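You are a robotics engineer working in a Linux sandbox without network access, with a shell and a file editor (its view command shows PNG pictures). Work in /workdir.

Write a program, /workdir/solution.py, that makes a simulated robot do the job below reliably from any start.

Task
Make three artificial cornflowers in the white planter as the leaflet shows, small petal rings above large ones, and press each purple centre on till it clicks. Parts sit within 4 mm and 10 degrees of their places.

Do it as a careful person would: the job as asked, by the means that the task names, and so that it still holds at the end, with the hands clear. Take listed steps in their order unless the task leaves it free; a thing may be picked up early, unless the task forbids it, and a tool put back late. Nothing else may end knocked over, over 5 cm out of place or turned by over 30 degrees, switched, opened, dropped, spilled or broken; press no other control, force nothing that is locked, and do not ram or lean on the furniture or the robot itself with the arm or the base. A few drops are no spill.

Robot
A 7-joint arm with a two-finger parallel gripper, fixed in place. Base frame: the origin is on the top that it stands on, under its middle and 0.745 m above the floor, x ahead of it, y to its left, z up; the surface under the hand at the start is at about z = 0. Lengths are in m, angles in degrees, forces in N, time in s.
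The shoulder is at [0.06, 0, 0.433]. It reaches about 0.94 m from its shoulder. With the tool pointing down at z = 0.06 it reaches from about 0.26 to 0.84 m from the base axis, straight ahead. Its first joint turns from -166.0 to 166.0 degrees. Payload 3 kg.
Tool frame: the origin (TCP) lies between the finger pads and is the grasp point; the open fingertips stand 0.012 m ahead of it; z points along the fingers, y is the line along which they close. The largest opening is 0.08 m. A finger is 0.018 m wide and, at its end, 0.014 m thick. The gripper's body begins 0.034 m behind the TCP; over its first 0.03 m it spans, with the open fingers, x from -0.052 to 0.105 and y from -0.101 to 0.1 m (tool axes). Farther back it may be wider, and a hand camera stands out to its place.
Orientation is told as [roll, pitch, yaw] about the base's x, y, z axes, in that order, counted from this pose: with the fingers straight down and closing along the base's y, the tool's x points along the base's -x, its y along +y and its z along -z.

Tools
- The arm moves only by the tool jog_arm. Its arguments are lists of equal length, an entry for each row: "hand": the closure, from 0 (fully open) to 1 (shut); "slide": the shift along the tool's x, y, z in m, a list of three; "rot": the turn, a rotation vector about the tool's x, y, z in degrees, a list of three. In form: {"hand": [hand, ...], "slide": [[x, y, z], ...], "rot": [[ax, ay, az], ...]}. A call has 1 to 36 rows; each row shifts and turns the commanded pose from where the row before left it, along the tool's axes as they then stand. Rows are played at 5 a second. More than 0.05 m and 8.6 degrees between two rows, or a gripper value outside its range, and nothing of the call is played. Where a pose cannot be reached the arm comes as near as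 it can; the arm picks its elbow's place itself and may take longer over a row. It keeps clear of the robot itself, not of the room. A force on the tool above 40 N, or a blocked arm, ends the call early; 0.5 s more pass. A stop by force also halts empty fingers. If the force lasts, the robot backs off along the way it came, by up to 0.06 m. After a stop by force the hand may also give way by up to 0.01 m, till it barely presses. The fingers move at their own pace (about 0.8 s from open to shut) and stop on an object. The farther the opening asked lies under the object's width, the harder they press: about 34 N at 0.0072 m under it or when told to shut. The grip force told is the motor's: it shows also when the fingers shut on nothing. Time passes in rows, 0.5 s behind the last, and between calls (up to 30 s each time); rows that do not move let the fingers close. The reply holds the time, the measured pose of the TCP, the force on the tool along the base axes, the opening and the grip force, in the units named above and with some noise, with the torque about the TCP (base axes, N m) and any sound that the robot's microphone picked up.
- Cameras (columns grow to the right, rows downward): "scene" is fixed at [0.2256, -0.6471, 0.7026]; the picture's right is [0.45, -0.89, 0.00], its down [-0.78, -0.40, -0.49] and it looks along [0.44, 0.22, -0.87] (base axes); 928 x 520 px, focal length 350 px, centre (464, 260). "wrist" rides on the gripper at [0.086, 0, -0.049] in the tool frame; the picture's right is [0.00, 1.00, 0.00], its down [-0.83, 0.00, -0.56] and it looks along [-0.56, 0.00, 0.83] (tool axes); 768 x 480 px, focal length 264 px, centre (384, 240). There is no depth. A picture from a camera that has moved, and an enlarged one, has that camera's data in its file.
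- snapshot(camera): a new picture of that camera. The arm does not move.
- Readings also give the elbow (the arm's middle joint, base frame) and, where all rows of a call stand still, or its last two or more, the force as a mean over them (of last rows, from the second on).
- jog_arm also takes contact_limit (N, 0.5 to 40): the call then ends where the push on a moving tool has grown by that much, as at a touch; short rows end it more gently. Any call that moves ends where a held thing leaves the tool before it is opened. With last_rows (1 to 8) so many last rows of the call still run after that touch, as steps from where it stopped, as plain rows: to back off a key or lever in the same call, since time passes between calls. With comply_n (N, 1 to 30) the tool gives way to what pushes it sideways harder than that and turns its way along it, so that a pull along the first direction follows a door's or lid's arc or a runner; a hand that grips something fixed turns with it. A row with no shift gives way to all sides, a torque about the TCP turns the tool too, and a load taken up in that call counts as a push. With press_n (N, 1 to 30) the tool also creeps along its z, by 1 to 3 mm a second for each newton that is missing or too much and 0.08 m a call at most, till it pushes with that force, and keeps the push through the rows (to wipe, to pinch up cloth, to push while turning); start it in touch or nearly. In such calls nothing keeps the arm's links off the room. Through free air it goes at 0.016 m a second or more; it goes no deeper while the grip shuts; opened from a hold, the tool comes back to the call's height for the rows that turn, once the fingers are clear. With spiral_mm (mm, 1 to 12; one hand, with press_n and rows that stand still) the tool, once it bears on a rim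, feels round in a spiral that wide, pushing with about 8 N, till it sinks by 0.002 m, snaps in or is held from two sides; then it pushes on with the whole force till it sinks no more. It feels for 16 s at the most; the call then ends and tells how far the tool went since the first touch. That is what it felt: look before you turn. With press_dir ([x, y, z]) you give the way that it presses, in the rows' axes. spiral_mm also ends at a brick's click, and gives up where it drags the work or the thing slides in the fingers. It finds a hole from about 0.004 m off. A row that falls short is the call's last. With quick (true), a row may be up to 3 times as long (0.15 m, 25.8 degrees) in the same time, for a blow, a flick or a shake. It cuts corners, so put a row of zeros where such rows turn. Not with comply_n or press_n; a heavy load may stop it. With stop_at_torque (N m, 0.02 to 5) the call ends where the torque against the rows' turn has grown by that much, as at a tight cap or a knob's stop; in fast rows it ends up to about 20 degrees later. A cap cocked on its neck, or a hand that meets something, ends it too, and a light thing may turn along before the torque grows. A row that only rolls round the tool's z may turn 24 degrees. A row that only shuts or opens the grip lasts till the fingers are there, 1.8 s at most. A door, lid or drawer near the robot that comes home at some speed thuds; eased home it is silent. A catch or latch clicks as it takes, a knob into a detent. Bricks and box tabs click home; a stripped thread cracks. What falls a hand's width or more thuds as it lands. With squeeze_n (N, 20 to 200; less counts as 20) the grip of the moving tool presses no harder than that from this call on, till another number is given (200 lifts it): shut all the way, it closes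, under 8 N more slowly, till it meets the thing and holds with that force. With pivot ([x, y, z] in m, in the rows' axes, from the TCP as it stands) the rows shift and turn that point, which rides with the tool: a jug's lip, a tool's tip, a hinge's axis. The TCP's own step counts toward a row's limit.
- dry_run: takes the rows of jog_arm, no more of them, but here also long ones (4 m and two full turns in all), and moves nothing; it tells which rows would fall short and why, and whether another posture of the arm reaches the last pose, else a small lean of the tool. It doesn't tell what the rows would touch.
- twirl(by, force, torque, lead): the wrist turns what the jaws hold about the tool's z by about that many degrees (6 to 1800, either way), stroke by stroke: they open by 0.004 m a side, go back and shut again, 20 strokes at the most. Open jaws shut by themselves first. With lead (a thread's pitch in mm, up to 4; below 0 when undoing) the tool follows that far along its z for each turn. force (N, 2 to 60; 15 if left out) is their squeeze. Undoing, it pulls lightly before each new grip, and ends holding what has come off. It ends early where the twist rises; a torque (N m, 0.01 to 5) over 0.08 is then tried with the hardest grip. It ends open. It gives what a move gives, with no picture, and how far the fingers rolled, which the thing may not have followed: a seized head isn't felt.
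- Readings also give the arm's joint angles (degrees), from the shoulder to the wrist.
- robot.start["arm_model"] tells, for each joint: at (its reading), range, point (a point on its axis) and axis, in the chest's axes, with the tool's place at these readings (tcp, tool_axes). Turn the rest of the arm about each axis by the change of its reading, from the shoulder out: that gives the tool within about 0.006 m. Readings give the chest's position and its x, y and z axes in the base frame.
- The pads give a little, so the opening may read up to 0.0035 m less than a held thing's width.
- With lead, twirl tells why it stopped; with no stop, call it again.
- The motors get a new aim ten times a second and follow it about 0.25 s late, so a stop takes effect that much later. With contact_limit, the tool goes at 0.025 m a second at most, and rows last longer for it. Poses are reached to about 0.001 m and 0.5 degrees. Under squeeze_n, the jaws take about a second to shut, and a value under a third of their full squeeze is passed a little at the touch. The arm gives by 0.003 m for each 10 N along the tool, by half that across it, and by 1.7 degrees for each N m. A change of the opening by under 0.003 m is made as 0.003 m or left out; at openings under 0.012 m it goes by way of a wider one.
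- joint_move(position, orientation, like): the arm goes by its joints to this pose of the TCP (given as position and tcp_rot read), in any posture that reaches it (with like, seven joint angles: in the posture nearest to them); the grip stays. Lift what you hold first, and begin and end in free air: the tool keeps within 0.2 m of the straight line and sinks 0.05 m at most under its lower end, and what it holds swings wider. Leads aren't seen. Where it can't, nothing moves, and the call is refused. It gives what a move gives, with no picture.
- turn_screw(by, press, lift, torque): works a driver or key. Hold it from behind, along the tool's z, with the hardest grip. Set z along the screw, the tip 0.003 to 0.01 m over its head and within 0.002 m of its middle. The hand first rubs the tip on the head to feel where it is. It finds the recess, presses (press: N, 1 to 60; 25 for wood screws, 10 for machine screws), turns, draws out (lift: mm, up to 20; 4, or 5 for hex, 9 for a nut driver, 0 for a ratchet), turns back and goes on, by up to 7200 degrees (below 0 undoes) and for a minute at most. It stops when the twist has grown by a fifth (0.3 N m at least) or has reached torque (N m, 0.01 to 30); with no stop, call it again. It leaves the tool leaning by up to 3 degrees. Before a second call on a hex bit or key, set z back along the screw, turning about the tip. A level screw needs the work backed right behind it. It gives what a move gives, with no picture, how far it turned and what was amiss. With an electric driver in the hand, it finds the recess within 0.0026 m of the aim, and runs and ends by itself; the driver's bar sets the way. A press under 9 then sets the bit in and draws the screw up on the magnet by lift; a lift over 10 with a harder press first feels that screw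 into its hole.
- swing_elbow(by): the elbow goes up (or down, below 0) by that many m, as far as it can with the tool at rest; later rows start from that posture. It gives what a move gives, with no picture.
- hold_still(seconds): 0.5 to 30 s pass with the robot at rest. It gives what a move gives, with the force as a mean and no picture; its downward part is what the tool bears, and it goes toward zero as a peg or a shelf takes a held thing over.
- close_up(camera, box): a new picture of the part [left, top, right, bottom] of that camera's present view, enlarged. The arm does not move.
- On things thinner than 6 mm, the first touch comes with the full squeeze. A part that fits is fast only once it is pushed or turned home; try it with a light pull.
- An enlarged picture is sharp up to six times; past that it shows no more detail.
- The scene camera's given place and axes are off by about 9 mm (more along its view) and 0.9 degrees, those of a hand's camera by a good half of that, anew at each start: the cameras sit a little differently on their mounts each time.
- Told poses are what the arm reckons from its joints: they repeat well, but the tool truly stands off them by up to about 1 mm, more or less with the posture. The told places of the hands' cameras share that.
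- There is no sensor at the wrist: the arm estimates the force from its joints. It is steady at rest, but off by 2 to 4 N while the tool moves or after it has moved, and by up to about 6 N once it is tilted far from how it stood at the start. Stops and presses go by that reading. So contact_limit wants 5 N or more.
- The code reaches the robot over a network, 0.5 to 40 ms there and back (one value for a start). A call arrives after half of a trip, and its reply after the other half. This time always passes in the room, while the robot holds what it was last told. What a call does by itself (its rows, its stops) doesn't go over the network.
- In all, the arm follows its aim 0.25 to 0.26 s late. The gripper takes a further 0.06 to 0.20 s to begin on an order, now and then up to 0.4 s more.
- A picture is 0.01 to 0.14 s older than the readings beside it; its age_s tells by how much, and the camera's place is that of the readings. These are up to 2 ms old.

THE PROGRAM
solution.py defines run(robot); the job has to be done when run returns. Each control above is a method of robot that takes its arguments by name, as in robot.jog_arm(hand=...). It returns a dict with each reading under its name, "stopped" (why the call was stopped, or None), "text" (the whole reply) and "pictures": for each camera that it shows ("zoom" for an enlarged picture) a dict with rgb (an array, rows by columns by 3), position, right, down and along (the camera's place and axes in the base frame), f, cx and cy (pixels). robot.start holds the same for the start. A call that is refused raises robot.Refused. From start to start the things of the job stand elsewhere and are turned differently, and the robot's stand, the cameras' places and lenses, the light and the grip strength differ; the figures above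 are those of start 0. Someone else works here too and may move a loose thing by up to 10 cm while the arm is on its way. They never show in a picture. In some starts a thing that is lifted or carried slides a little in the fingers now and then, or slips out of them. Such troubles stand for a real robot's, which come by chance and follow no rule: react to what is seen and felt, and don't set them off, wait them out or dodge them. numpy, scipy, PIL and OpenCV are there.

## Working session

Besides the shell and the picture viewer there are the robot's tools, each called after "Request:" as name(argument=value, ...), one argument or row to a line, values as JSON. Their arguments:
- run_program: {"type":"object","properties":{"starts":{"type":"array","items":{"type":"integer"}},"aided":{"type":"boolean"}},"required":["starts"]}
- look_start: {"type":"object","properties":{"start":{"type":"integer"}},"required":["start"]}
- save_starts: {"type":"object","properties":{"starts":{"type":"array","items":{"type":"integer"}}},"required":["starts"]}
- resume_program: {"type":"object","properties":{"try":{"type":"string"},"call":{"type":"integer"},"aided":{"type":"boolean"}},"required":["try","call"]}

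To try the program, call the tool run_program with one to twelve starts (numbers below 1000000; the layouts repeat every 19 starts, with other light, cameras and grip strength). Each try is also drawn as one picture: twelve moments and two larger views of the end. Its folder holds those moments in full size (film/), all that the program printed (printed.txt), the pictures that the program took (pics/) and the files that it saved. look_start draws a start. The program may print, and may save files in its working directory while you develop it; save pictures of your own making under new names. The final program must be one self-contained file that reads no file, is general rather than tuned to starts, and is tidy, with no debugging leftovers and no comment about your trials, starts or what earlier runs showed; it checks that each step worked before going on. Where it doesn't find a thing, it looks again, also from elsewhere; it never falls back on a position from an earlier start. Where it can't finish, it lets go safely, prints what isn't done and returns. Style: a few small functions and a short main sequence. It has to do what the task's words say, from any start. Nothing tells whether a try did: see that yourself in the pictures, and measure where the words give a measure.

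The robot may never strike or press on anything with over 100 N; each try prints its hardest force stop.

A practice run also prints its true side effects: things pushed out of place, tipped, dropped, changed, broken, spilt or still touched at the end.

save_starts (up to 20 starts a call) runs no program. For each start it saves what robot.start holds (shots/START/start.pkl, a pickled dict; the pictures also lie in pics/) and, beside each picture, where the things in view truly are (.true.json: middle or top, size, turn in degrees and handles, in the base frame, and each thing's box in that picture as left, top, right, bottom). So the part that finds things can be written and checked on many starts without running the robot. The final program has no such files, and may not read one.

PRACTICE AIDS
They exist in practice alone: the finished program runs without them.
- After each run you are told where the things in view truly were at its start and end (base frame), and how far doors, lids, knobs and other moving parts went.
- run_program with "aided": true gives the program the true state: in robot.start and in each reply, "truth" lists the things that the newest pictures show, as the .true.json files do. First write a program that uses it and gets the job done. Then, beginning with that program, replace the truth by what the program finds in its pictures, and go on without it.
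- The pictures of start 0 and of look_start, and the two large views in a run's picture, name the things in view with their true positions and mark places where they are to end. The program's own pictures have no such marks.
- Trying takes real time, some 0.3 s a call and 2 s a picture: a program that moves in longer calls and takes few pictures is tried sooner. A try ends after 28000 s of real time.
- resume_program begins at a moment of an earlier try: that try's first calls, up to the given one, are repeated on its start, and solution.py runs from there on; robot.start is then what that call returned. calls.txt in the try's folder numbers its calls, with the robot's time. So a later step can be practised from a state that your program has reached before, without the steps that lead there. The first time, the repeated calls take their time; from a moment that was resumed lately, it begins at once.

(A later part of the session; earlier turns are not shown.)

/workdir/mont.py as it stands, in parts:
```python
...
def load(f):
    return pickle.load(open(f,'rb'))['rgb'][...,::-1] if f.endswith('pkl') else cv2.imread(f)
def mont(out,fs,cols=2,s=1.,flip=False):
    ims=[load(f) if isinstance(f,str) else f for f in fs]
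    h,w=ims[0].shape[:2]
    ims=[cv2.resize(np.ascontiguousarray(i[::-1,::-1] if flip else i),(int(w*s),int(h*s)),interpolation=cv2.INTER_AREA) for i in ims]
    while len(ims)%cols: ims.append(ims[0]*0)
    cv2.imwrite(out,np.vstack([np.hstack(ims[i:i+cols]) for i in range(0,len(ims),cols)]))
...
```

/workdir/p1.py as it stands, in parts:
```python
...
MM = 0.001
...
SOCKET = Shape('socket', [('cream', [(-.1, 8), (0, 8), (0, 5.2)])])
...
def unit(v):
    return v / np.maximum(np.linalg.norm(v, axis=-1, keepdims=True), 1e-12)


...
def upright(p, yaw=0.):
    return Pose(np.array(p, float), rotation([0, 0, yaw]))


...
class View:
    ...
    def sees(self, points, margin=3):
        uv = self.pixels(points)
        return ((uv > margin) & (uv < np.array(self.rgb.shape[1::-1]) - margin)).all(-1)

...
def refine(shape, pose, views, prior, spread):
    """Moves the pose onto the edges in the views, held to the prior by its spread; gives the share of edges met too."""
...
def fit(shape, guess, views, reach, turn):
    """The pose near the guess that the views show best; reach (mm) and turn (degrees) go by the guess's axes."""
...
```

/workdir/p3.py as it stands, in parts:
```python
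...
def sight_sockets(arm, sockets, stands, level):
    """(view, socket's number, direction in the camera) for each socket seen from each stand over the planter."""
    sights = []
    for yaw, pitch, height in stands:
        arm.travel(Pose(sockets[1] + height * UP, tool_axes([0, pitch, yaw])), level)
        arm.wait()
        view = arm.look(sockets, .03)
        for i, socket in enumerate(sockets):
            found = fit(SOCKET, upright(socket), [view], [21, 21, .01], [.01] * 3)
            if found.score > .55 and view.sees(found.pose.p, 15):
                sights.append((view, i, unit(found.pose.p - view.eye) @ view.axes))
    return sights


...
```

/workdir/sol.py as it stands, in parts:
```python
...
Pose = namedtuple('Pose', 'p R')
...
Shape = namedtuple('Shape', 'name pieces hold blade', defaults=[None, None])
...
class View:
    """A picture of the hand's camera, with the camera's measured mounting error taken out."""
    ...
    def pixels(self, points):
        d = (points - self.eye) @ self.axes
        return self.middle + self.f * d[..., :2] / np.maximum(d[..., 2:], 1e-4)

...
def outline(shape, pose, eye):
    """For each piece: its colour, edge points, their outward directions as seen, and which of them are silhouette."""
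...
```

```bash
cd /workdir && cat base.py main1.py pr.sh mont.py ov.py; nproc; free -g
```

```text
import numpy as np, cv2, pickle
from scipy import ndimage as ndi
from scipy.optimize import least_squares
from scipy.spatial.transform import Rotation as Rot
UP = np.array([0., 0., 1.]); CAM = np.array([.086, 0, -.049])
CAM_AXES = Rot.from_matrix([[0, -.8286, -.56], [1, 0, 0], [0, -.56, .8286]]).as_matrix()
def unit(v): return v / np.linalg.norm(v, axis=-1, keepdims=True)
def turn(e): return Rot.from_euler('xyz', e, degrees=True).as_matrix() @ np.diag([-1., 1., -1.])
def azimuth(p): return np.degrees(np.arctan2(p[1], p[0] - .06))
def brief(r):
    extra = [l for l in r['text'].split('\n') if l.split(':')[0] not in ('time_s', 'position', 'tcp_rot', 'force', 'torque', 'width', 'grip_force', 'joint angles', 'elbow', 'chest position', 'chest axes', "joints allow a turn about the tool's z of", 'mean force', 'stops so far')]
    return f"t={r['time_s']} p={r['position']} r={r['tcp_rot']} j={[round(x) for x in r['joint angles']]} F={r['force']} w={r['width']} g={r['grip_force']} {[e[:150] for e in extra] or ''}"
def save(name, c): pickle.dump(c, open(name + '.pkl', 'wb'))
class View:
    def __init__(s, c, m):
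        s.c = c; s.rgb = c['rgb'].astype('f4'); A = Rot.from_matrix(np.array([c['right'], c['down'], c['along']]).T).as_matrix()
        s.p = c['position'] + A @ m[:3]; s.A = A @ Rot.from_rotvec(m[3:]).as_matrix(); s.f = c['f']; s.o = np.array([c['cx'], c['cy']]) - .5
    def pix(s, X):
        d = (X - s.p) @ s.A; return s.o + s.f * d[..., :2] / np.maximum(d[..., 2:], 1e-4)
    def at(s, X):
        uv = s.pix(X).astype('f4'); return cv2.remap(s.rgb, uv[..., 0], uv[..., 1], cv2.INTER_LINEAR)
class Arm:
    def __init__(s, robot):
        s.robot = robot; s.last = robot.start; s.hand = 0.; s.e = np.array(s.last['tcp_rot'], float); s.mount = np.zeros(6); s.n = 0
    @property
    def p(s): return np.array(s.last['position'], float)
    @property
    def R(s): return turn(s.last['tcp_rot'])
    def note(s, r):
        s.last = r
        if 'snap' in r['text']: s.snap = True
        b = brief(r)
        if b[-1] == ']': print('   !', b)
        return r
    def go(s, p, e=None, step=.045, rest=1, **kw):
        y0 = s.e[2]; s.e = s.e if e is None else np.array(e, float); e0 = np.array(s.last['tcp_rot'], float); e0[2] += 360 * round((y0 - e0[2]) / 360)
        n = max(1, int(np.ceil(max(np.linalg.norm(p - s.p) / step, np.linalg.norm(s.e - e0) / 8))))
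        Rs = [turn(e0 + (s.e - e0) * i / n) for i in range(n + 1)]
        sl = [(R.T @ (p - s.p) / n).tolist() for R in Rs[:-1]] + [[0, 0, 0]] * rest
        ro = [Rot.from_matrix(A.T @ B).as_rotvec(degrees=True).tolist() for A, B in zip(Rs, Rs[1:])] + [[0, 0, 0]] * rest
        for k in range(0, len(sl), 36):
            s.note(s.robot.jog_arm(hand=[s.hand] * len(sl[k:k + 36]), slide=sl[k:k + 36], rot=ro[k:k + 36], **kw))
            if s.last['stopped'] or 'out of reach' in s.last['text']: return False
        return True
    def fine(s, p, e=None):
        s.go(p, e)
        for _ in range(3):
            if np.linalg.norm(s.p - p) < .00025: break
            s.go(p)
    def swing(s, p, e, depth=0):
        az = azimuth(p); e = np.array(e, float)
        try: s.note(s.robot.joint_move(position=list(map(float, p)), orientation=list(map(float, e)), like=[az, 15, 0, 140, 0, 35, az - e[2]])); s.e = e
        except s.robot.Refused as x:
            print('   refused', x, p, e)
            if depth > 1: raise
            s.swing((s.p + p) / 2, (s.e + e) / 2, depth + 1); s.swing(p, e, depth + 1)
    def travel(s, p, e, z):
        def via(q):
            d = q[:2] - [.06, 0]; r = np.linalg.norm(d); return np.r_[[.06, 0] + d / r * np.clip(r, .36, .72), max(z, q[2])]
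        s.go(via(s.p), rest=0); s.swing(via(p), e); s.go(p, e)
    def wait(s, t=.5): return s.note(s.robot.hold_still(seconds=t))
    def grip(s, width, **kw):
        s.hand = float(np.clip(1 - width / .08, 0, 1))
        return s.note(s.robot.jog_arm(hand=[s.hand] * 2, slide=[[0, 0, 0]] * 2, rot=[[0, 0, 0]] * 2, **kw))
    def look(s, X, z, tag):
        A = s.R @ CAM_AXES; d = (X - s.p - s.R @ CAM - A @ s.mount[:3]) @ A
        half = np.array([384, 240]) / z
        c = np.clip([384, 240] + 264.2 * d[:2] / d[2], half, [768, 480] - half)
        r = s.robot.close_up(camera='wrist', box=[float(x) for x in np.r_[c - half, c + half]]); s.truth = r.get('truth')
        c = r['pictures']['zoom']; s.n += 1
        save(f'{s.n:03d}_{tag}', c | dict(mount=s.mount, X=X, p=s.p, e=s.last['tcp_rot'], w=s.last['width'], truth=s.truth))
        return View(c, s.mount)
def green(im): return (im[..., 1] - np.maximum(im[..., 0], im[..., 2])) / (im[..., 1] + 15)
def purple(im): return (np.minimum(im[..., 0], im[..., 2]) - im[..., 1]) / (im[..., 2] + 15)
def cream(im): return np.log(im[..., 0] + 8) * .3
def disc(v, P, radius, feature, reach=.012):
    px = .0003; n = int((reach + radius + .003) / px); a = np.arange(-n, n + 1) * px
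    X = P + np.stack(np.broadcast_arrays(a[None, :], a[:, None], 0.), -1)
    m = int((radius + .003) / px); rr = np.hypot(a[None, n - m:n + m + 1], a[n - m:n + m + 1, None])
    I = (rr < radius - .0004) & (rr > radius - .0028); O = (rr > radius + .0008) & (rr < radius + .003)
    sc = cv2.filter2D(np.clip(feature(v.at(X)), -.05, 9), -1, (I / I.sum() - O / O.sum()).astype('f4'))[m:-m, m:-m]
    j, i = np.unravel_index(sc.argmax(), sc.shape); C = X[j + m, i + m]
    t = np.linspace(0, 2 * np.pi, 90, endpoint=False); D = np.stack([np.cos(t), np.sin(t), 0 * t], -1)
    r = radius + np.arange(-.0015, .0015, .00004)
    for _ in range(2):
        g = -ndi.gaussian_filter1d(feature(v.at(C + D[:, None] * r[None, :, None])), 3, axis=1, order=1)
        Q = C + D * r[g.argmax(1), None]
        s = least_squares(lambda x: np.linalg.norm(Q[:, :2] - x[:2], axis=1) - x[2], [C[0], C[1], radius], loss='cauchy', f_scale=.0001)
        C = np.r_[s.x[:2], C[2]]
    return C, s.x[2], np.mean(np.abs(s.fun) < .00025), sc.max()
def rod(v, P, length, reach=.012):
    d = P - v.p; side = unit(np.cross(d, UP)); px = .0001
    a = np.arange(-reach - .006, reach + .006, px); h = np.arange(reach + .004, -reach - length, -px)
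    X = P + a[None, :, None] * side + h[:, None, None] * UP
    G = np.clip(cv2.GaussianBlur(green(cv2.GaussianBlur(v.at(X), (0, 0), 1)), (0, 0), 1), 0, .2)
    ka = np.abs(np.arange(-50, 51) * px)[None, :]; kh = np.arange(30, -int(length / px), -1)[:, None] * px
    I = (ka < .002) & (kh < -.002); O = (ka > .003) & (kh < 0); T = (kh > .0003) & (ka < .0025); Q = (kh < -.0005) & (kh > -.003) & (ka < .0015)
    sc = cv2.matchTemplate(G, (I / I.sum() - O / O.sum() + .6 * (Q / Q.sum() - T / T.sum())).astype('f4'), cv2.TM_CCORR)
    j, i = np.unravel_index(sc.argmax(), sc.shape); j += 30; i += 50
    im = v.at(X); E = np.linalg.norm(ndi.gaussian_filter(np.sqrt(im), (2, 1.2, 0), order=(0, 1, 0)), axis=-1)
    rows = np.arange(j + 30, min(j + int(length / px), len(h))); mid = np.full(len(rows), float(i))
    for w in (10, 5):
        k = np.round(mid).astype(int)[:, None] + np.arange(-w, w + 1)
        l, r = [np.take_along_axis(k + o, E[rows[:, None], np.clip(k + o, 0, len(a) - 1)].argmax(1)[:, None], 1)[:, 0] for o in (-25, 25)]
        s = least_squares(lambda x: np.r_[(l + r) / 2 - x[0] - x[1] * (rows - j), x[1] * 30], [i, 0], loss='cauchy')
        mid = s.x[0] + s.x[1] * (rows - j)
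    col = int(round(s.x[0])); top = ndi.gaussian_filter1d(np.sqrt(im[:, col - 5:col + 6].mean(1)), 1.2, axis=0, order=1)
    lo = max(j - 12, 0); j = lo + np.linalg.norm(top, axis=1)[lo:j + 12].argmax()
    slope = -d[2] / np.hypot(*d[:2])
    tip = P + (a[0] + s.x[0] * px) * side + (h[j] - max(.0012 * slope, .0025 * slope - .002)) * UP
    return tip, unit(UP - s.x[1] * side), sc.max(), np.median(r - l) * px
def meet(rays):
    M = [np.eye(3) - np.outer(d, d) for p, d in rays]
    X = np.linalg.solve(sum(M), sum(m @ p for m, (p, d) in zip(M, rays)))
    return X, max(np.linalg.norm(m @ (X - p)) for m, (p, d) in zip(M, rays))
def locate_rod(a, tip, e, length, back, up, tag):
    R = turn(e); rays = []; normals = []; info = []
    for sgn in (-1, 1):
        a.go(tip + up * UP + back * unit(R[:, 0] * [1, 1, 0]) + sgn * .032 * R[:, 1], e, rest=2)
        v = a.look(tip - UP * length / 2, 3, tag); T, axis, sc, w = rod(v, tip, length)
        rays.append((v.p, unit(T - v.p))); normals.append(np.cross(T - v.p, axis)); info.append((round(float(sc), 2), round(w * 1000, 2)))
    X, miss = meet(rays); axis = unit(np.cross(*normals)); axis *= np.sign(axis[2])
    print(tag, 'rod', X.round(4), 'off', (X - tip).round(4), 'axis', axis.round(3), 'miss', round(miss * 1000, 2), info)
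    return X, axis
def calibrate(a, S):
    obs = []
    for yaw, pitch, h in [(80, 0, .13), (30, -20, .1), (10, 0, .14), (-45, 25, .13), (-60, -30, .08), (-100, 0, .13)]:
        a.swing(S[1] + h * UP, [0, pitch, yaw]); a.wait(); v = a.look(S[1], 1.4, 'cal')
        for i in range(3):
            u = v.pix(S[i])
            if 30 < u[0] < 738 and 30 < u[1] < 450:
                C, r, ok, sc = disc(v, S[i], .008, cream)
                if ok > .5: obs.append((v, i, unit(C - v.p) @ v.A))
    def f(x):
        Q = Rot.from_rotvec(x[3:6]).as_matrix()
        return np.concatenate([np.cross(v.A @ Q @ d, x[6 + 3 * i:9 + 3 * i] - v.p - v.A @ x[:3]) for v, i, d in obs]) * 1000
    s = least_squares(f, np.r_[np.zeros(6), S.ravel()], x_scale=.001, loss='soft_l1', f_scale=.2); a.mount = s.x[:6]
    print('cal', len(obs), (s.x[:3] * 1000).round(2), np.degrees(s.x[3:6]).round(2), np.abs(s.fun).max().round(2), s.x[6:].round(4))
    return s.x[6:].reshape(3, 3)
def run(robot):
    a = Arm(robot); P = lambda tag: print(tag, brief(a.last))
    def true(word, near):
        T = [t for t in a.truth if word in t['name']]
        if not T: return None
        t = min(T, key=lambda t: np.linalg.norm(np.array(t['centre'][:2]) - near[:2])); return (t['centre'], t['yaw'], t['tilt'], t['foot_top_z'])
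    a.go(np.r_[a.p[:2], max(a.p[2], .34)]); a.swing(np.array([.42, -.36, .36]), [0, 15, 90]); a.wait()
    a.look(np.array([.42, -.36, 0]), 1.01, 'survey'); T = list(a.truth)
    a.look(np.array([.7, -.43, 0]), 4, 'survey'); T += [t for t in a.truth if 'centre' in t['name'] and t['centre'] not in [u['centre'] for u in T]]
    get = lambda w: sorted([t for t in T if w in t['name']], key=lambda t: t['centre'][0])
    t = get('planter')[0]; y = np.radians(t['yaw']); S = np.array([[t['centre'][0] + k * .092 * np.cos(y), t['centre'][1] + k * .092 * np.sin(y), .054] for k in (-1, 0, 1)])
    S = calibrate(a, S); yaw0 = np.degrees(np.arctan2(*(S[2] - S[0])[1::-1])); tips = [None] * 3
    side = [yaw0 + 45, yaw0 + 90, yaw0 + 135]
    def touch(dist, limit=5, step=.0015):
        z = a.p[2]; ok = a.go(a.p - dist * UP, step=step, rest=0, contact_limit=limit); a.wait(); print('   touch', round(z - a.p[2], 4), 'of', dist, a.last['force']); return ok
    st = get('flower stem')
    for t, k in ((st[2], 1), (st[1], 2), (st[0], 0)):
        L = t['size'][2]; tip = np.r_[t['centre'][:2], .008 + L]; e = [0, -35, azimuth(tip) + 170]; R = turn(e); out = unit(R[:, 0] * [1, 1, 0])
        a.grip(.04); a.travel(tip + .025 * UP + .04 * out, e, .25)
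        tip, axis = locate_rod(a, tip, e, .04, .03, .025, 'stem')
        G = tip - .016 * axis; a.go(tip + .02 * UP); a.fine(G); a.grip(0, squeeze_n=20); a.wait(); P('grip'); a.look(a.p - .05 * UP, 1.01, 'held_stem')
        foot = a.R.T @ (tip - L * axis - a.p); foot[1] = 0
        P('pre'); a.go(a.p + .035 * axis, step=.01); P('lift'); a.go(a.p + .03 * UP + .02 * out)
        e = [0, -35, side[k]]; goal = S[k] - turn(e) @ foot
        a.travel(goal + .015 * UP, e, .36); a.fine(goal + .006 * UP); a.look(a.p - .05 * UP, 1.01, 'over_stem'); print(true('stem', S[k]))
        touch(.05); P('in'); tips[k] = np.r_[S[k][:2], a.p[2] + .016]
        a.go(a.p + .0005 * UP); a.grip(.03); a.go(a.p + .05 * UP); a.look(tips[k], 1.01, 'done'); print(true('stem', S[k]))
    def pick(t, z, radius, feature, e, gz, opening, tag, height=.13, ahead=0.):
        X = np.r_[t['centre'][:2], z]; le = e if tag != 'leaf' and tag != 'cup' else [0, 0, -90]
        if tag in ('leaf', 'cup'): height = .26
        a.travel(X + height * UP - turn(le) @ CAM if tag in ('leaf', 'cup') else X + .07 * UP, le, .31); a.wait()
        v = a.look(X, 3 if height < .2 else 4, tag); C, r, ok, sc = disc(v, X, radius, feature); print(tag, 'disc', C.round(4), (C - X).round(4), round(r, 5), ok, round(float(sc), 2))
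        a.grip(opening); G = np.r_[C[:2], gz] - ahead * turn(e)[:, 2]
        a.go(G + .06 * UP, e); a.fine(G + .02 * UP); a.fine(G); a.grip(0, squeeze_n=20); a.wait(); P('grip'); a.look(a.p, 3, 'held_' + tag)
        hold = a.R.T @ (np.r_[C[:2], .008] - a.p)
        a.go(a.p + .015 * UP, step=.005, rest=0); a.go(a.p + .04 * UP); return hold
    def place(k, hold, e, length, depth, tag, word, opening):
        le = [0, -20, yaw0 + (70, 90, 110)[k]]
        a.travel(tips[k] + .06 * UP, le, .31)
        found, axis = locate_rod(a, tips[k], le, length, .008, .055, 'tip_' + tag)
        if 'small' not in word and word != 'centre': tips[k] = found
        goal = tips[k] - turn(e) @ hold
        a.go(goal + .025 * UP, e); a.fine(goal + .004 * UP); a.look(a.p - .01 * UP, 3, 'over_' + tag); print(true(word, tips[k]))
        touch(.004 + depth); P('on'); a.look(a.p - .01 * UP, 3, 'on_' + tag); print(true(word, tips[k]))
        a.grip(opening); a.wait(); a.go(a.p + .05 * UP); a.look(tips[k] - .04 * UP, 1.5, 'done_' + tag); print(true(word, tips[k]))
    for k, t in enumerate(get('leaf')):
        hold = pick(t, .022, .0062, green, [0, 0, t['yaw']], .0275, .03, 'leaf')
        place(k, hold, [0, 0, yaw0 + (25, -15, 35)[k]], .03, .04, 'leaf', 'leaf', .03)
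    for k, t in enumerate(get('cup')):
        hold = pick(t, .021, .0106, green, [0, 0, 0], .044, .03, 'cup')
        place(k, hold, [0, 0, side[k]], .03, .03, 'cup', 'cup', .03); tips[k][2] = a.p[2] - .05 + .015
    for word, k, hub, gz, depth in (('large blue', 0, .009, .026, .024), ('large yellow', 1, .009, .026, .024), ('pink', 2, .018, .036, .024), ('small blue', 0, .009, .028, .015), ('small yellow', 1, .009, .028, .015)):
        t = get(word)[0]; pitch = 15 if np.hypot(t['centre'][0] - .06, t['centre'][1]) > .76 else 0
        hold = pick(t, .008 + hub, .0062, green, [0, pitch, azimuth(t['centre']) + 160], gz, t['size'][0] + .016, 'ring')
        place(k, hold, [0, pitch, side[k]], .012, depth, 'ring', word, t['size'][0] + .012)
    c0 = get('centre')[0]
    for k, t in enumerate([dict(centre=[c0['centre'][0] + .075 * i, c0['centre'][1], .017]) for i in range(3)]):
        pitch = (0, 15, 32)[k]
        hold = pick(t, .021, .007, purple, [0, pitch, azimuth(t['centre']) + 170], .021, .03, 'centre', ahead=.006)
        place(k, hold, [0, pitch, side[k]], .005, .006, 'centre', 'centre', .025)
        a.snap = False; a.grip(0); a.fine(tips[k] + .03 * UP, [0, 0, side[k]])
        for limit in (6, 10, 15, 20):
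            touch(.012, limit, .001); P('press')
            if a.snap: break
        a.go(a.p + .04 * UP); a.look(tips[k], 3, 'pressed'); print(true('centre', tips[k]))
    a.go(a.p + .08 * UP); a.travel(np.array([.42, -.36, .36]), [0, 15, 90], .34); a.wait(); a.look(np.array([.42, -.36, 0]), 1.01, 'end'); print(' ' * 1500)
sed -e 's/ j=\[[^]]*\]//' -e 's/the force on the tool changed by as much as was asked.*/F/' -e 's/np.float64//g' runs/$1/printed.txt | cut -c1-${2:-200}
import sys,pickle,cv2,numpy as np
def load(f):
    return pickle.load(open(f,'rb'))['rgb'][...,::-1] if f.endswith('pkl') else cv2.imread(f)
def mont(out,fs,cols=2,s=1.,flip=False):
    ims=[load(f) if isinstance(f,str) else f for f in fs]
    h,w=ims[0].shape[:2]
    ims=[cv2.resize(np.ascontiguousarray(i[::-1,::-1] if flip else i),(int(w*s),int(h*s)),interpolation=cv2.INTER_AREA) for i in ims]
    while len(ims)%cols: ims.append(ims[0]*0)
    cv2.imwrite(out,np.vstack([np.hstack(ims[i:i+cols]) for i in range(0,len(ims),cols)]))
if __name__=='__main__':
    mont(sys.argv[1],sys.argv[5:],int(sys.argv[2]),float(sys.argv[3]),sys.argv[4]=='f')
from p1 import *
import glob,pickle
from mont import mont
def L(run,n):
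    c=pickle.load(open(glob.glob(f'runs/{run}/{n:03d}_*.pkl')[0],'rb')); return c,View(c,c['mount'])
def tr(c,word,near,shape):
    T=[t for t in c['truth'] if word in t['name']]
    if not T: return None
    t=min(T,key=lambda t:np.linalg.norm(np.array(t['centre'])-near)); return upright(np.array(t['centre'])-UP*t['size'][2]/2,t['yaw'])
def draw(v,shape,pose,size=380,gam=.6):
    O=list(outline(shape,pose,v.eye)); U=v.pixels(np.vstack([o[1] for o in O])); m=(U.max(0)+U.min(0))/2; h=(U.max(0)-U.min(0)).max()*.58; s=size/2/h
    im=cv2.warpAffine(v.rgb,np.array([[-s,0,size/2+s*m[0]],[0,-s,size/2+s*m[1]]]),(size,size),flags=cv2.INTER_CUBIC)
    im=(255*np.clip(im/255,0,1)**gam).astype('u1')[...,::-1].copy()
    for col,P,N,outer in O:
        for u,o in zip(v.pixels(P),outer): cv2.circle(im,tuple(int(x*16) for x in size/2-s*(u-m)),14,(0,0,255) if o else (255,255,0),-1,cv2.LINE_AA,4)
    return im
if __name__=='__main__':
    import time
    r='009_start22'; ims=[]
    for ns,word,sh in (((9,10),'long',LONG),((22,),'short',SHORT),((24,),'leaf',LEAF),((54,55),'leaf',LEAF),((28,),'leaf',LEAF),((68,69),'cup',CUP),((49,),'cup',CUP),((66,),'large blue',LARGE_BLUE),((77,),'large y',LARGE_YELLOW),((80,),'pink',BUD),((84,),'pink',BUD),((87,),'small b',SMALL_BLUE),((98,),'small y',SMALL_YELLOW),((101,),'centre',CENTRE),((105,),'centre',CENTRE),((108,),'centre',CENTRE)):
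        cv=[L(r,n) for n in ns]; c=cv[0][0]; g=tr(c,word,c['X'],sh); t0=time.time()
        pose,met,con=fit(sh,g,[v for _,v in cv],[.006,.006,.006],[5,5,5]); print(ns,word,((pose.p-g.p)*1000).round(1),round(tilt(pose.R),1),round(met,2),round(con,2),round(time.time()-t0,2))
        ims.append(draw(cv[0][1],sh,pose))
    mont('v/a.png',ims,4)
2
               total        used        free      shared  buff/cache   available
Mem:               3           0           3           0           0           3
Swap:              0           0           0
```

```bash
cd /workdir && cat > ov.py <<'E'
from sol import *
import glob,pickle
from mont import mont
def L(run,n,mount=None):
    c=pickle.load(open(f'runs/{run}/{n:03d}.pkl','rb')); c['rgb']=cv2.imdecode(c['png'],1); return c,View(c,c['mount'] if mount is None else mount)
def fits(run):
    out=[]
    with open(f'runs/{run}/fits.pk','rb') as f:
        while True:
            try: d=pickle.load(f)
            except EOFError: return out
            d['shape']=Shape(*d['shape']); d['guess']=Pose(*d['guess']); d['pose']=Pose(*d['pose']); out.append(d)
def draw(v,shape,pose,size=380,gam=.6,k=.58):
    O=list(outline(shape,pose,v.eye)); U=v.pixels(np.vstack([o[1] for o in O])); m=(U.max(0)+U.min(0))/2; h=(U.max(0)-U.min(0)).max()*k; s=size/2/h
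    im=cv2.warpAffine(v.rgb,np.array([[-s,0,size/2+s*m[0]],[0,-s,size/2+s*m[1]]]),(size,size),flags=cv2.INTER_CUBIC)
    im=(255*np.clip(im/255,0,1)**gam).astype('u1')[...,::-1].copy()
    for col,P,N,outer in O:
        for u,o in zip(v.pixels(P),outer): cv2.circle(im,tuple(int(x*16) for x in size/2-s*(u-m)),14,(0,0,255) if o else (255,255,0),-1,cv2.LINE_AA,4)
    return im
if __name__=='__main__':
    import sys
    run=sys.argv[1]; ims=[]; F=fits(run)
    for n in map(int,sys.argv[2:]):
        for d in F:
            if n in d['n']:
                im=draw(L(run,n)[1],d['shape'],d['pose'],320,k=.7); cv2.putText(im,f"{n} {d['score']:.2f}",(3,15),0,.5,(255,255,255)); ims.append(im)
    mont('v/a.png',ims,min(4,len(ims)))
E
cat > t9.py <<'E'
from ov import *
for r in ('011_start21','011_start23','011_start24','011_start5'):
    print(r)
    F=fits(r)
    for i in range(0,len(F),3):
        c,v=L(r,F[i]['n'][0]); print(F[i]['n'],c['t'],np.round(c['p'],3),c['e'],round(c['f']),[(round(d['score'],2),((d['pose'].p-d['guess'].p)*1000).round(1)[:2].tolist()) for d in F[i:i+3]], [t['centre'] for t in c['truth'] if 'planter' in t['name']])
E
python3 t9.py; python3 ov.py 011_start24 2 3 4 5
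```

```text
011_start21
[2] 7.6 [ 0.409 -0.318  0.204] [0.1, 0.1, 134.8] 502 [(np.float64(0.51), [-4.0, -5.0]), (np.float64(0.43), [-1.7, -3.7]), (np.float64(0.61), [-1.7, -7.7])] [[0.413, -0.325, 0.029]]
[3] 12.2 [ 0.409 -0.318  0.254] [0.1, 25.0, 80.0] 901 [(np.float64(0.57), [0.4, 0.8]), (np.float64(0.58), [0.5, -0.4]), (np.float64(0.62), [0.8, -1.4])] [[0.413, -0.325, 0.029]]
[4] 16.4 [ 0.408 -0.318  0.214] [-0.1, -20.2, 39.9] 452 [(np.float64(0.39), [3.5, 1.7]), (np.float64(0.49), [4.9, 0.2]), (np.float64(0.51), [7.4, -0.9])] [[0.413, -0.325, 0.029]]
[5] 20.5 [ 0.409 -0.318  0.204] [0.1, 25.1, 10.1] 492 [(np.float64(0.57), [8.3, 0.2]), (np.float64(0.57), [8.3, -0.7]), (np.float64(0.53), [9.1, -1.9])] [[0.413, -0.325, 0.029]]
[6] 23.1 [ 0.408 -0.318  0.254] [0.1, -0.2, -29.9] 518 [(np.float64(0.54), [10.5, -3.4]), (np.float64(0.53), [11.3, -4.8]), (np.float64(0.54), [12.9, -6.3])] [[0.413, -0.325, 0.029]]
[7] 25.9 [ 0.409 -0.317  0.204] [0.1, 30.0, -60.0] 668 [(np.float64(0.58), [10.9, -7.0]), (np.float64(0.54), [10.9, -8.3]), (np.float64(0.53), [11.7, -9.7])] [[0.413, -0.325, 0.029]]
[8] 29.1 [ 0.409 -0.318  0.204] [0.0, 0.1, -100.0] 671 [(np.float64(0.52), [7.1, -10.7]), (np.float64(0.52), [8.2, -12.1]), (np.float64(0.52), [9.6, -13.4])] [[0.413, -0.325, 0.029]]
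011_start23
[2] 7.0 [ 0.422 -0.295  0.204] [0.0, -0.1, 134.8] 615 [(np.float64(0.52), [-6.5, -1.1]), (np.float64(0.54), [-4.8, -2.6]), (np.float64(0.57), [-3.4, -4.1])] [[0.418, -0.303, 0.029]]
[3] 11.5 [ 0.422 -0.295  0.254] [0.0, 25.1, 80.1] 935 [(np.float64(0.63), [-1.3, -1.9]), (np.float64(0.56), [-0.7, -3.1]), (np.float64(0.56), [0.6, -4.1])] [[0.418, -0.303, 0.029]]
[4] 15.7 [ 0.422 -0.295  0.214] [0.0, -19.7, 40.0] 368 [(np.float64(0.01), [0.0, 0.0]), (np.float64(0.53), [-0.5, -7.1]), (np.float64(0.52), [2.5, -8.1])] [[0.418, -0.303, 0.029]]
[5] 19.9 [ 0.422 -0.295  0.204] [0.1, 24.9, 10.1] 474 [(np.float64(0.59), [-1.1, -7.5]), (np.float64(0.44), [1.2, -8.9]), (np.float64(0.52), [1.5, -10.0])] [[0.418, -0.303, 0.029]]
[6] 22.5 [ 0.422 -0.295  0.254] [0.0, -0.1, -30.0] 590 [(np.float64(0.55), [-3.7, -9.5]), (np.float64(0.55), [-2.7, -11.2]), (np.float64(0.41), [0.2, -10.4])] [[0.418, -0.303, 0.029]]
[7] 25.3 [ 0.422 -0.295  0.204] [-0.2, 29.9, -60.2] 793 [(np.float64(0.56), [-5.7, -10.4]), (np.float64(0.54), [-4.7, -11.5]), (np.float64(0.56), [-3.5, -12.8])] [[0.418, -0.303, 0.029]]
[8] 28.5 [ 0.423 -0.295  0.204] [-0.1, -0.2, -99.9] 690 [(np.float64(0.51), [-9.5, -8.8]), (np.float64(0.54), [-7.5, -9.8]), (np.float64(0.59), [-6.3, -10.9])] [[0.418, -0.303, 0.029]]
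011_start24
[2] 8.0 [ 0.411 -0.301  0.204] [0.0, -0.1, 135.1] 561 [(np.float64(0.78), [8.6, 2.2]), (np.float64(0.84), [3.3, 2.5]), (np.float64(0.86), [-2.6, 2.0])] [[0.418, -0.302, 0.029]]
[3] 12.5 [ 0.411 -0.3    0.254] [-0.1, 24.9, 80.2] 915 [(np.float64(0.9), [12.1, -1.7]), (np.float64(0.87), [7.5, -1.5]), (np.float64(0.87), [2.6, -1.6])] [[0.418, -0.302, 0.029]]
[4] 16.7 [ 0.411 -0.301  0.214] [0.0, -19.9, 40.0] 394 [(np.float64(0.43), [18.4, 2.1]), (np.float64(0.73), [14.6, 2.8]), (np.float64(0.63), [10.1, 3.3])] [[0.418, -0.302, 0.029]]
[5] 20.8 [ 0.412 -0.3    0.204] [-0.1, 24.8, 9.8] 476 [(np.float64(0.82), [11.6, -3.9]), (np.float64(0.73), [6.4, -3.8]), (np.float64(0.74), [0.5, -3.8])] [[0.418, -0.302, 0.029]]
[6] 23.4 [ 0.411 -0.3    0.254] [-0.2, 0.2, -29.9] 558 [(np.float64(0.85), [15.0, -6.8]), (np.float64(0.79), [10.7, -6.3]), (np.float64(0.71), [6.4, -6.0])] [[0.418, -0.302, 0.029]]
[7] 26.1 [ 0.412 -0.3    0.204] [-0.3, 30.0, -60.0] 785 [(np.float64(0.82), [9.7, -2.4]), (np.float64(0.63), [4.2, -2.7]), (np.float64(0.52), [-1.3, -2.4])] [[0.418, -0.302, 0.029]]
[8] 29.3 [ 0.411 -0.3    0.204] [-0.1, 0.0, -100.1] 681 [(np.float64(0.83), [9.0, -7.2]), (np.float64(0.78), [3.5, -7.4]), (np.float64(0.85), [-2.1, -7.2])] [[0.418, -0.302, 0.029]]
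011_start5
[2] 8.3 [ 0.422 -0.308  0.204] [0.0, 0.1, 134.8] 565 [(np.float64(0.77), [2.1, 1.1]), (np.float64(0.75), [1.0, 1.3]), (np.float64(0.44), [1.3, -1.2])] [[0.418, -0.302, 0.029]]
[3] 12.8 [ 0.421 -0.308  0.254] [0.0, 24.9, 80.1] 916 [(np.float64(0.9), [-3.5, -1.0]), (np.float64(0.69), [-3.6, -0.3]), (np.float64(0.65), [-3.0, 0.7])] [[0.418, -0.302, 0.029]]
[4] 17.0 [ 0.422 -0.307  0.214] [0.1, -20.0, 39.8] 391 [(np.float64(0.03), [6.1, 6.7]), (np.float64(0.83), [-7.9, 1.8]), (np.float64(0.68), [-9.2, 1.5])] [[0.418, -0.302, 0.029]]
[5] 21.1 [ 0.422 -0.308  0.204] [0.3, 25.0, 10.1] 477 [(np.float64(0.59), [-8.7, 3.6]), (np.float64(0.58), [-8.9, 4.3]), (np.float64(0.6), [-8.4, 4.9])] [[0.418, -0.302, 0.029]]
[6] 23.7 [ 0.421 -0.308  0.254] [-0.1, 0.0, -29.9] 558 [(np.float64(0.82), [-8.5, 7.7]), (np.float64(0.74), [-9.2, 7.8]), (np.float64(0.73), [-10.3, 7.9])] [[0.418, -0.302, 0.029]]
[7] 26.5 [ 0.421 -0.308  0.204] [-0.2, 29.9, -60.0] 785 [(np.float64(0.63), [-7.0, 9.3]), (np.float64(0.59), [-6.3, 10.4]), (np.float64(0.92), [-6.2, 11.2])] [[0.418, -0.302, 0.029]]
[8] 29.6 [ 0.422 -0.308  0.204] [0.1, 0.0, -99.8] 681 [(np.float64(0.89), [-2.5, 10.6]), (np.float64(0.83), [-2.2, 11.3]), (np.float64(0.98), [-3.3, 11.8])] [[0.418, -0.302, 0.029]]
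```

```bash
cd /workdir && python3 ov.py 011_start21 2 4 6 8 && cp v/a.png v/b.png && python3 ov.py 011_start24 2 4 7 8 && python3 mont.py v/c.png 2 .75 n v/b.png v/a.png; grep -h -A3 '"f"' runs/011_start24/pics/*wrist*.json | head -20; python3 - <<'E'
from ov import *
for r in ('011_start21','011_start23','011_start24','011_start5','011_start26'):
    c,v=L(r,1); print(r,c['f'],c['cx'],c['cy'])
E
```

```text
{"position": [0.2713, -0.3345, 0.3288], "right": [0.0007, 1.0, -0.0006], "down": [0.8271, -0.0003, 0.5621], "along": [0.5621, -0.0009, -0.8271], "f": 264.2, "cx": 384.0, "cy": 240.0, "age_s": 0.043}
--
{"position": [0.419, -0.4525, 0.4207], "right": [-1.0, 0.0002, -0.0037], "down": [-0.0012, 0.9259, 0.3779], "along": [0.0035, 0.3779, -0.9259], "f": 264.2, "cx": 384.0, "cy": 240.0, "age_s": 0.038}
--
{"position": [0.4191, -0.453, 0.4214], "right": [-1.0, -0.001, -0.0013], "down": [-0.0014, 0.9265, 0.3764], "along": [0.0009, 0.3764, -0.9265], "f": 264.2, "cx": 384.0, "cy": 240.0, "age_s": 0.04}
--
{"position": [0.6392, -0.4427, 0.4211], "right": [-1.0, -0.0006, 0.0047], "down": [0.0012, 0.9261, 0.3772], "along": [-0.0045, 0.3772, -0.9261], "f": 264.2, "cx": 384.0, "cy": 240.0, "age_s": 0.019}
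--
{"position": [0.6474, -0.2472, 0.4181], "right": [0.9853, 0.1714, -0.0049], "down": [0.1581, -0.8975, 0.4118], "along": [0.0662, -0.4064, -0.9113], "f": 264.2, "cx": 384.0, "cy": 240.0, "age_s": 0.025}
--
{"position": [0.4589, -0.2565, 0.4188], "right": [1.0, 0.0021, -0.0014], "down": [0.0025, -0.9121, 0.4101], "along": [-0.0004, -0.4101, -0.9121], "f": 264.2, "cx": 384.0, "cy": 240.0, "age_s": 0.017}
--
{"position": [0.2368, -0.2878, 0.4185], "right": [0.9857, 0.1685, 0.0017], "down": [0.1531, -0.8997, 0.4089], "along": [0.0704, -0.4028, -0.9126], "f": 264.2, "cx": 384.0, "cy": 240.0, "age_s": 0.033}
--
{"position": [0.2586, -0.4571, 0.416], "right": [-1.0, 0.0029, -0.0028], "down": [0.0014, 0.8986, 0.4387], "along": [0.0037, 0.4387, -0.8986], "f": 264.2, "cx": 384.0, "cy": 240.0, "age_s": 0.031}
--
{"position": [0.0893, -0.4598, 0.4117], "right": [-1.0, 0.0014, -0.0004], "down": [0.0011, 0.8734, 0.4871], "along": [0.001, 0.4871, -0.8734], "f": 264.2, "cx": 384.0, "cy": 240.0, "age_s": 0.046}
011_start21 264.2 384.0 240.0
011_start23 264.2 384.0 240.0
011_start24 264.2 384.0 240.0
011_start5 264.2 384.0 240.0
011_start26 264.2 384.0 240.0
```

View /workdir/v/c.png

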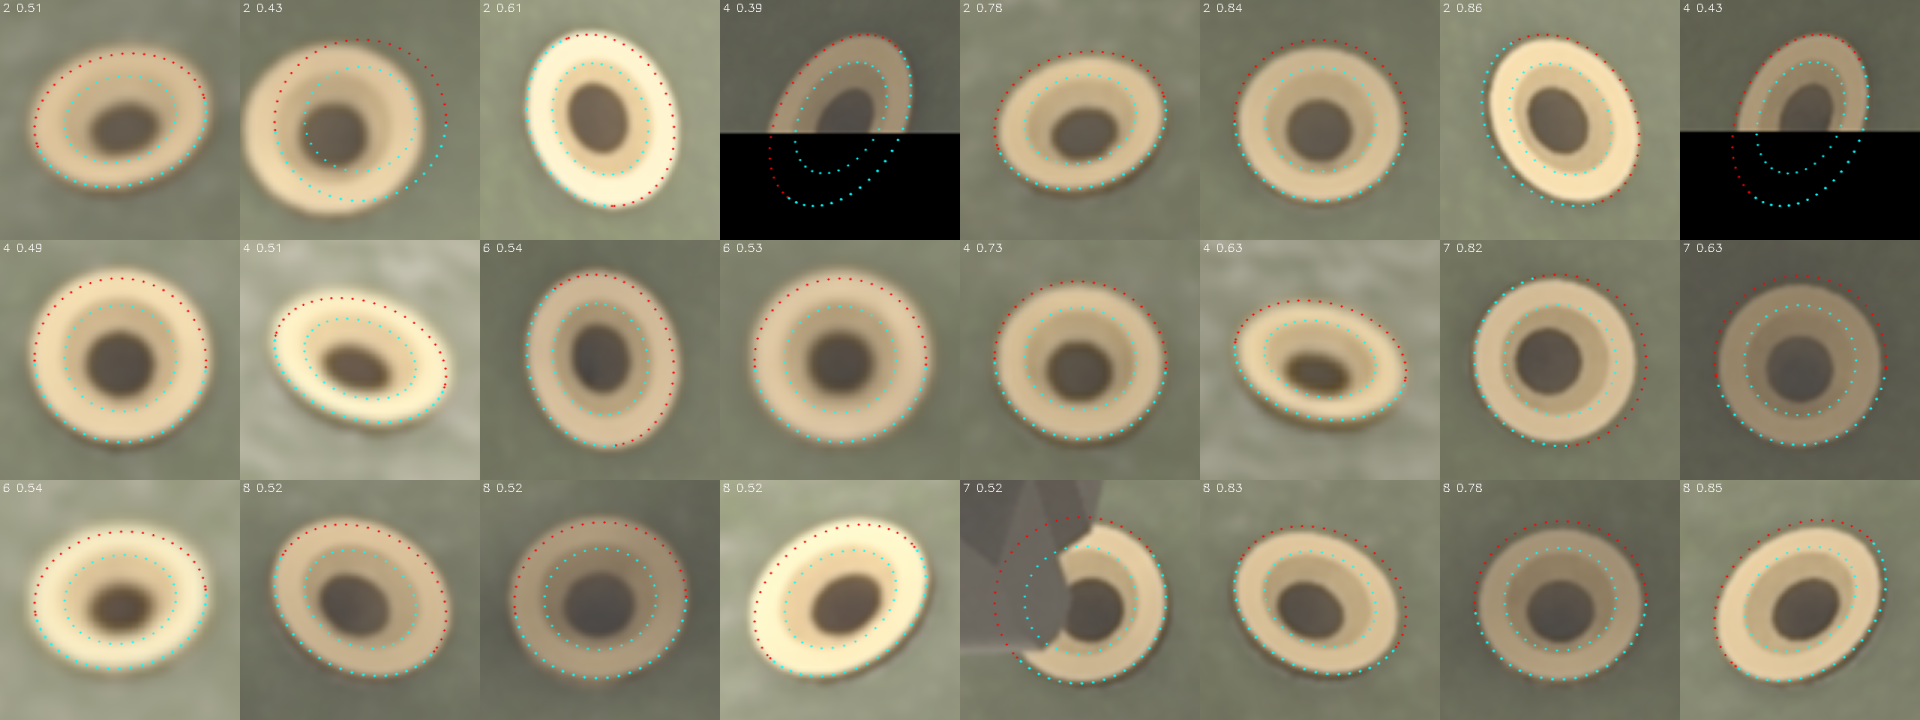

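```bash
cd /workdir && python3 - <<'E'
import re
s=open('p3.py').read()
s=s.replace("""            found = fit(SOCKET, upright(socket), [view], [21, 21, .01], [.01] * 3)
            if found.score > .55 and view.sees(found.pose.p, 15):
                sights.append((view, i, unit(found.pose.p - view.eye) @ view.axes))
""","""            rough = fit(SOCKET, upright(socket), [view], [24, 24, .01], [.01] * 3).pose
            pose, met = refine(SOCKET, rough, [view], rough, [.02] * 3 + [1e-4] * 3)
            if met > .7:
                sights.append((view, i, unit(pose.p - view.eye) @ view.axes))
""")
open('p3.py','w').write(s)
E
cat p1.py p2.py p3.py > sol.py
cat > t9.py <<'E'
from ov import *
import sol
for st in (5,20,21,22,23,24,25,26):
    r=f'011_start{st}'; F=fits(r); sights=[]; M=[]
    for i,d in enumerate(F):
        c,v=L(r,d['n'][0]); pose,met=refine(SOCKET,d['pose'],[v],d['pose'],[.02]*3+[1e-4]*3); M.append(round(met,2))
        if met>.7: sights.append((v,i%3,unit(pose.p-v.eye)@v.axes))
    S0=np.array([d['guess'].p for d in F[:3]])
    def miss(x):
        R = Rotation.from_rotvec(x[3:6]).as_matrix()
        return np.concatenate([np.cross(v.axes @ R @ d, x[6 + 3 * i:9 + 3 * i] - v.eye - v.axes @ x[:3]) for v, i, d in sights]) / MM
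    s=least_squares(miss, np.r_[np.zeros(6), S0.ravel()], x_scale=MM, loss='soft_l1', f_scale=.2); S=s.x[6:].reshape(3,3)
    print(st,len(sights),np.array(M),'\n   ',(s.x[:3]*1e3).round(1),np.degrees(s.x[3:6]).round(2),np.sort(np.abs(s.fun))[-4:].round(2),s.fun.std().round(2),S[1].round(4),S[:,2].round(4),np.linalg.norm(np.diff(S,axis=0),axis=1).round(4),[t['centre'] for t in c['truth'] if 'planter' in t['name']])
    pickle.dump((s.x[:6],S),open(f'runs/{r}/cal.pk','wb'))
E
python3 t9.py
```

```text
5 19 [0.91 1.   0.41 1.   1.   1.   0.11 0.92 0.87 1.   1.   0.9  1.   1.
 0.89 1.   1.   0.98 0.94 1.   0.98] 
    [-3.   5.1  1.9] [-0.15  0.79  0.24] [0.17 0.18 0.21 0.23] 0.07 [ 0.4182 -0.3024  0.0553] [0.0554 0.0553 0.0554] [0.0916 0.0916] [[0.418, -0.302, 0.029]]
20 21 [0.92 0.93 1.   1.   1.   1.   0.99 0.96 0.91 1.   1.   0.92 1.   0.94
 0.9  1.   1.   0.91 0.95 1.   0.92] 
    [-2.6 -0.1 -3.1] [ 0.14  0.24 -0.3 ] [0.13 0.13 0.14 0.15] 0.06 [ 0.4146 -0.2982  0.0548] [0.0548 0.0548 0.0546] [0.0918 0.0918] [[0.415, -0.299, 0.029]]
21 19 [0.91 0.38 1.   1.   1.   1.   0.49 0.92 0.95 1.   1.   0.9  1.   0.94
 0.89 1.   1.   0.94 0.94 1.   0.94] 
    [-4.5 -3.2 -0.1] [ 0.43 -0.08  0.04] [0.11 0.13 0.14 0.17] 0.06 [ 0.4129 -0.3242  0.0538] [0.0537 0.0538 0.0541] [0.0925 0.0924] [[0.413, -0.325, 0.029]]
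22 20 [0.94 1.   1.   1.   1.   1.   0.   0.95 0.93 1.   1.   0.91 1.   1.
 0.91 1.   1.   1.   0.95 1.   1.  ] 
    [3.4 3.5 1.3] [ 0.34  0.48 -0.04] [0.1  0.11 0.12 0.17] 0.05 [ 0.43   -0.3258  0.0545] [0.0546 0.0545 0.0543] [0.0922 0.0922] [[0.43, -0.326, 0.029]]
23 19 [0.93 1.   1.   1.   1.   1.   0.   0.94 0.95 1.   1.   0.92 1.   1.
 0.42 1.   1.   1.   0.94 1.   1.  ] 
    [ 1.4 -0.6  1.3] [0.73 0.31 0.14] [0.13 0.25 0.26 0.28] 0.08 [ 0.4178 -0.3016  0.0545] [0.0545 0.0545 0.0548] [0.092 0.092] [[0.418, -0.303, 0.029]]
24 19 [0.95 1.   0.69 1.   1.   1.   0.49 0.92 0.98 1.   1.   0.92 1.   1.
 0.91 1.   1.   0.84 0.95 1.   0.98] 
    [  2.8  -0.9 -16.9] [ 0.04 -0.29 -0.2 ] [0.13 0.13 0.13 0.14] 0.06 [ 0.4175 -0.3026  0.0553] [0.0553 0.0553 0.0554] [0.0917 0.0918] [[0.418, -0.302, 0.029]]
25 20 [0.92 1.   1.   1.   1.   1.   0.   0.94 0.98 1.   1.   0.91 1.   1.
 0.92 1.   1.   1.   0.93 1.   1.  ] 
    [-0.6 -3.7 -0.9] [-0.37  0.39 -0.43] [0.25 0.26 0.27 0.29] 0.1 [ 0.4175 -0.3081  0.054 ] [0.0541 0.054  0.054 ] [0.0923 0.0924] [[0.417, -0.308, 0.029]]
26 20 [0.93 1.   1.   1.   1.   1.   0.12 0.94 0.96 1.   1.   0.91 1.   1.
 0.91 1.   1.   1.   0.94 1.   0.97] 
    [ 0.6 -1.5  0.8] [-0.35 -0.08  0.01] [0.11 0.12 0.12 0.14] 0.05 [ 0.433  -0.3251  0.055 ] [0.0547 0.055  0.0552] [0.0919 0.0918] [[0.432, -0.325, 0.029]]
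```

```bash
cd /workdir && cat > t9.py <<'E'
from ov import *
import sol
for st in (5,20,21,22,23,24,25,26):
    r=f'011_start{st}'; F=fits(r); sights=[]; M=[]
    for i,d in enumerate(F):
        c,v=L(r,d['n'][0]); pose,met=refine(SOCKET,d['pose'],[v],d['pose'],[.02]*3+[1e-4]*3); M.append(round(met,2))
        if met>.7: sights.append((v,i%3,unit(pose.p-v.eye)@v.axes))
    S0=np.array([d['guess'].p for d in F[:3]])
    for use in (0,1,2):
        def miss(x):
            R = Rotation.from_rotvec(x[3:6]).as_matrix()
            def D(d):
                u=d[:2]/d[2]; return unit(np.r_[u*(1+x[15]*(use>0)+x[16]*(use>1)*(u@u)),1])
            return np.concatenate([np.cross(v.axes @ R @ D(d), x[6 + 3 * i:9 + 3 * i] - v.eye - v.axes @ x[:3]) for v, i, d in sights]) / MM
        s=least_squares(miss, np.r_[np.zeros(6), S0.ravel(),0,0], x_scale=MM, loss='soft_l1', f_scale=.2); S=s.x[6:15].reshape(3,3)
        print(st,use,(s.x[:3]*1e3).round(1),np.degrees(s.x[3:6]).round(2),s.x[15:].round(4),s.fun.std().round(3),S[1].round(4),np.linalg.norm(np.diff(S,axis=0),axis=1).round(4))
E
python3 t9.py
```

```text
5 0 [-3.   5.1  1.9] [-0.15  0.79  0.24] [0. 0.] 0.075 [ 0.4182 -0.3024  0.0553] [0.0916 0.0916]
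5 1 [-3.   5.1  1.4] [-0.16  0.79  0.25] [-0.0024  0.    ] 0.073 [ 0.4182 -0.3024  0.0554] [0.0915 0.0915]
5 2 [-3.   5.6 -0. ] [-0.06  0.79  0.24] [-0.0077 -0.0094] 0.065 [ 0.4182 -0.3024  0.0558] [0.0912 0.0912]
20 0 [-2.6 -0.1 -3.1] [ 0.14  0.24 -0.3 ] [0. 0.] 0.062 [ 0.4146 -0.2982  0.0548] [0.0918 0.0918]
20 1 [-2.6 -0.1 -3.2] [ 0.14  0.24 -0.31] [-0.0006  0.    ] 0.062 [ 0.4146 -0.2982  0.0548] [0.0918 0.0919]
20 2 [-2.6 -0.1 -3.2] [ 0.14  0.24 -0.31] [-0.0004  0.0003] 0.062 [ 0.4146 -0.2982  0.0548] [0.0918 0.0919]
21 0 [-4.5 -3.2 -0.1] [ 0.43 -0.08  0.04] [0. 0.] 0.056 [ 0.4129 -0.3242  0.0538] [0.0925 0.0924]
21 1 [-4.5 -3.2  0. ] [ 0.43 -0.08  0.04] [0.0007 0.    ] 0.056 [ 0.4129 -0.3242  0.0538] [0.0925 0.0924]
21 2 [-4.5 -3.3  0.6] [ 0.42 -0.08  0.04] [0.0026 0.0045] 0.053 [ 0.4129 -0.3242  0.0538] [0.0925 0.0924]
22 0 [3.4 3.5 1.3] [ 0.34  0.48 -0.04] [0. 0.] 0.049 [ 0.43   -0.3258  0.0545] [0.0922 0.0922]
22 1 [3.5 3.5 1.5] [ 0.34  0.48 -0.04] [0.0012 0.    ] 0.049 [ 0.43   -0.3258  0.0545] [0.0922 0.0922]
22 2 [3.5 3.5 1.5] [ 0.34  0.48 -0.04] [ 0.0012 -0.0001] 0.049 [ 0.43   -0.3258  0.0545] [0.0922 0.0922]
23 0 [ 1.4 -0.6  1.3] [0.73 0.31 0.14] [0. 0.] 0.075 [ 0.4178 -0.3016  0.0545] [0.092 0.092]
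23 1 [ 1.4 -0.6  1.5] [0.74 0.31 0.14] [0.0013 0.    ] 0.075 [ 0.4178 -0.3016  0.0545] [0.0921 0.0921]
23 2 [ 1.4 -0.7  1.8] [0.73 0.31 0.14] [0.0023 0.002 ] 0.074 [ 0.4178 -0.3016  0.0544] [0.0921 0.0921]
24 0 [  2.8  -0.9 -16.9] [ 0.04 -0.29 -0.2 ] [0. 0.] 0.057 [ 0.4175 -0.3026  0.0553] [0.0917 0.0918]
24 1 [  2.8  -0.8 -17.9] [ 0.04 -0.29 -0.2 ] [-0.0043  0.    ] 0.054 [ 0.4175 -0.3027  0.0554] [0.0917 0.0917]
24 2 [  2.8  -0.8 -18.2] [ 0.04 -0.29 -0.2 ] [-0.0053 -0.0024] 0.054 [ 0.4176 -0.3027  0.0554] [0.0917 0.0917]
25 0 [-0.6 -3.7 -0.9] [-0.37  0.39 -0.43] [0. 0.] 0.098 [ 0.4175 -0.3081  0.054 ] [0.0923 0.0924]
25 1 [-0.6 -3.7 -0.2] [-0.38  0.39 -0.43] [0.0033 0.    ] 0.095 [ 0.4175 -0.3081  0.0539] [0.0924 0.0924]
25 2 [-0.6 -3.8  0.1] [-0.39  0.39 -0.43] [0.0045 0.0032] 0.095 [ 0.4175 -0.3081  0.0539] [0.0924 0.0925]
26 0 [ 0.6 -1.5  0.8] [-0.35 -0.08  0.01] [0. 0.] 0.05 [ 0.433  -0.3251  0.055 ] [0.0919 0.0918]
26 1 [ 0.6 -1.5  0.3] [-0.35 -0.08  0.01] [-0.0027  0.    ] 0.048 [ 0.433  -0.3252  0.0551] [0.0918 0.0918]
26 2 [ 0.7 -1.4 -0.4] [-0.33 -0.08  0.01] [-0.005  -0.0049] 0.044 [ 0.433  -0.3252  0.0551] [0.0918 0.0917]
```

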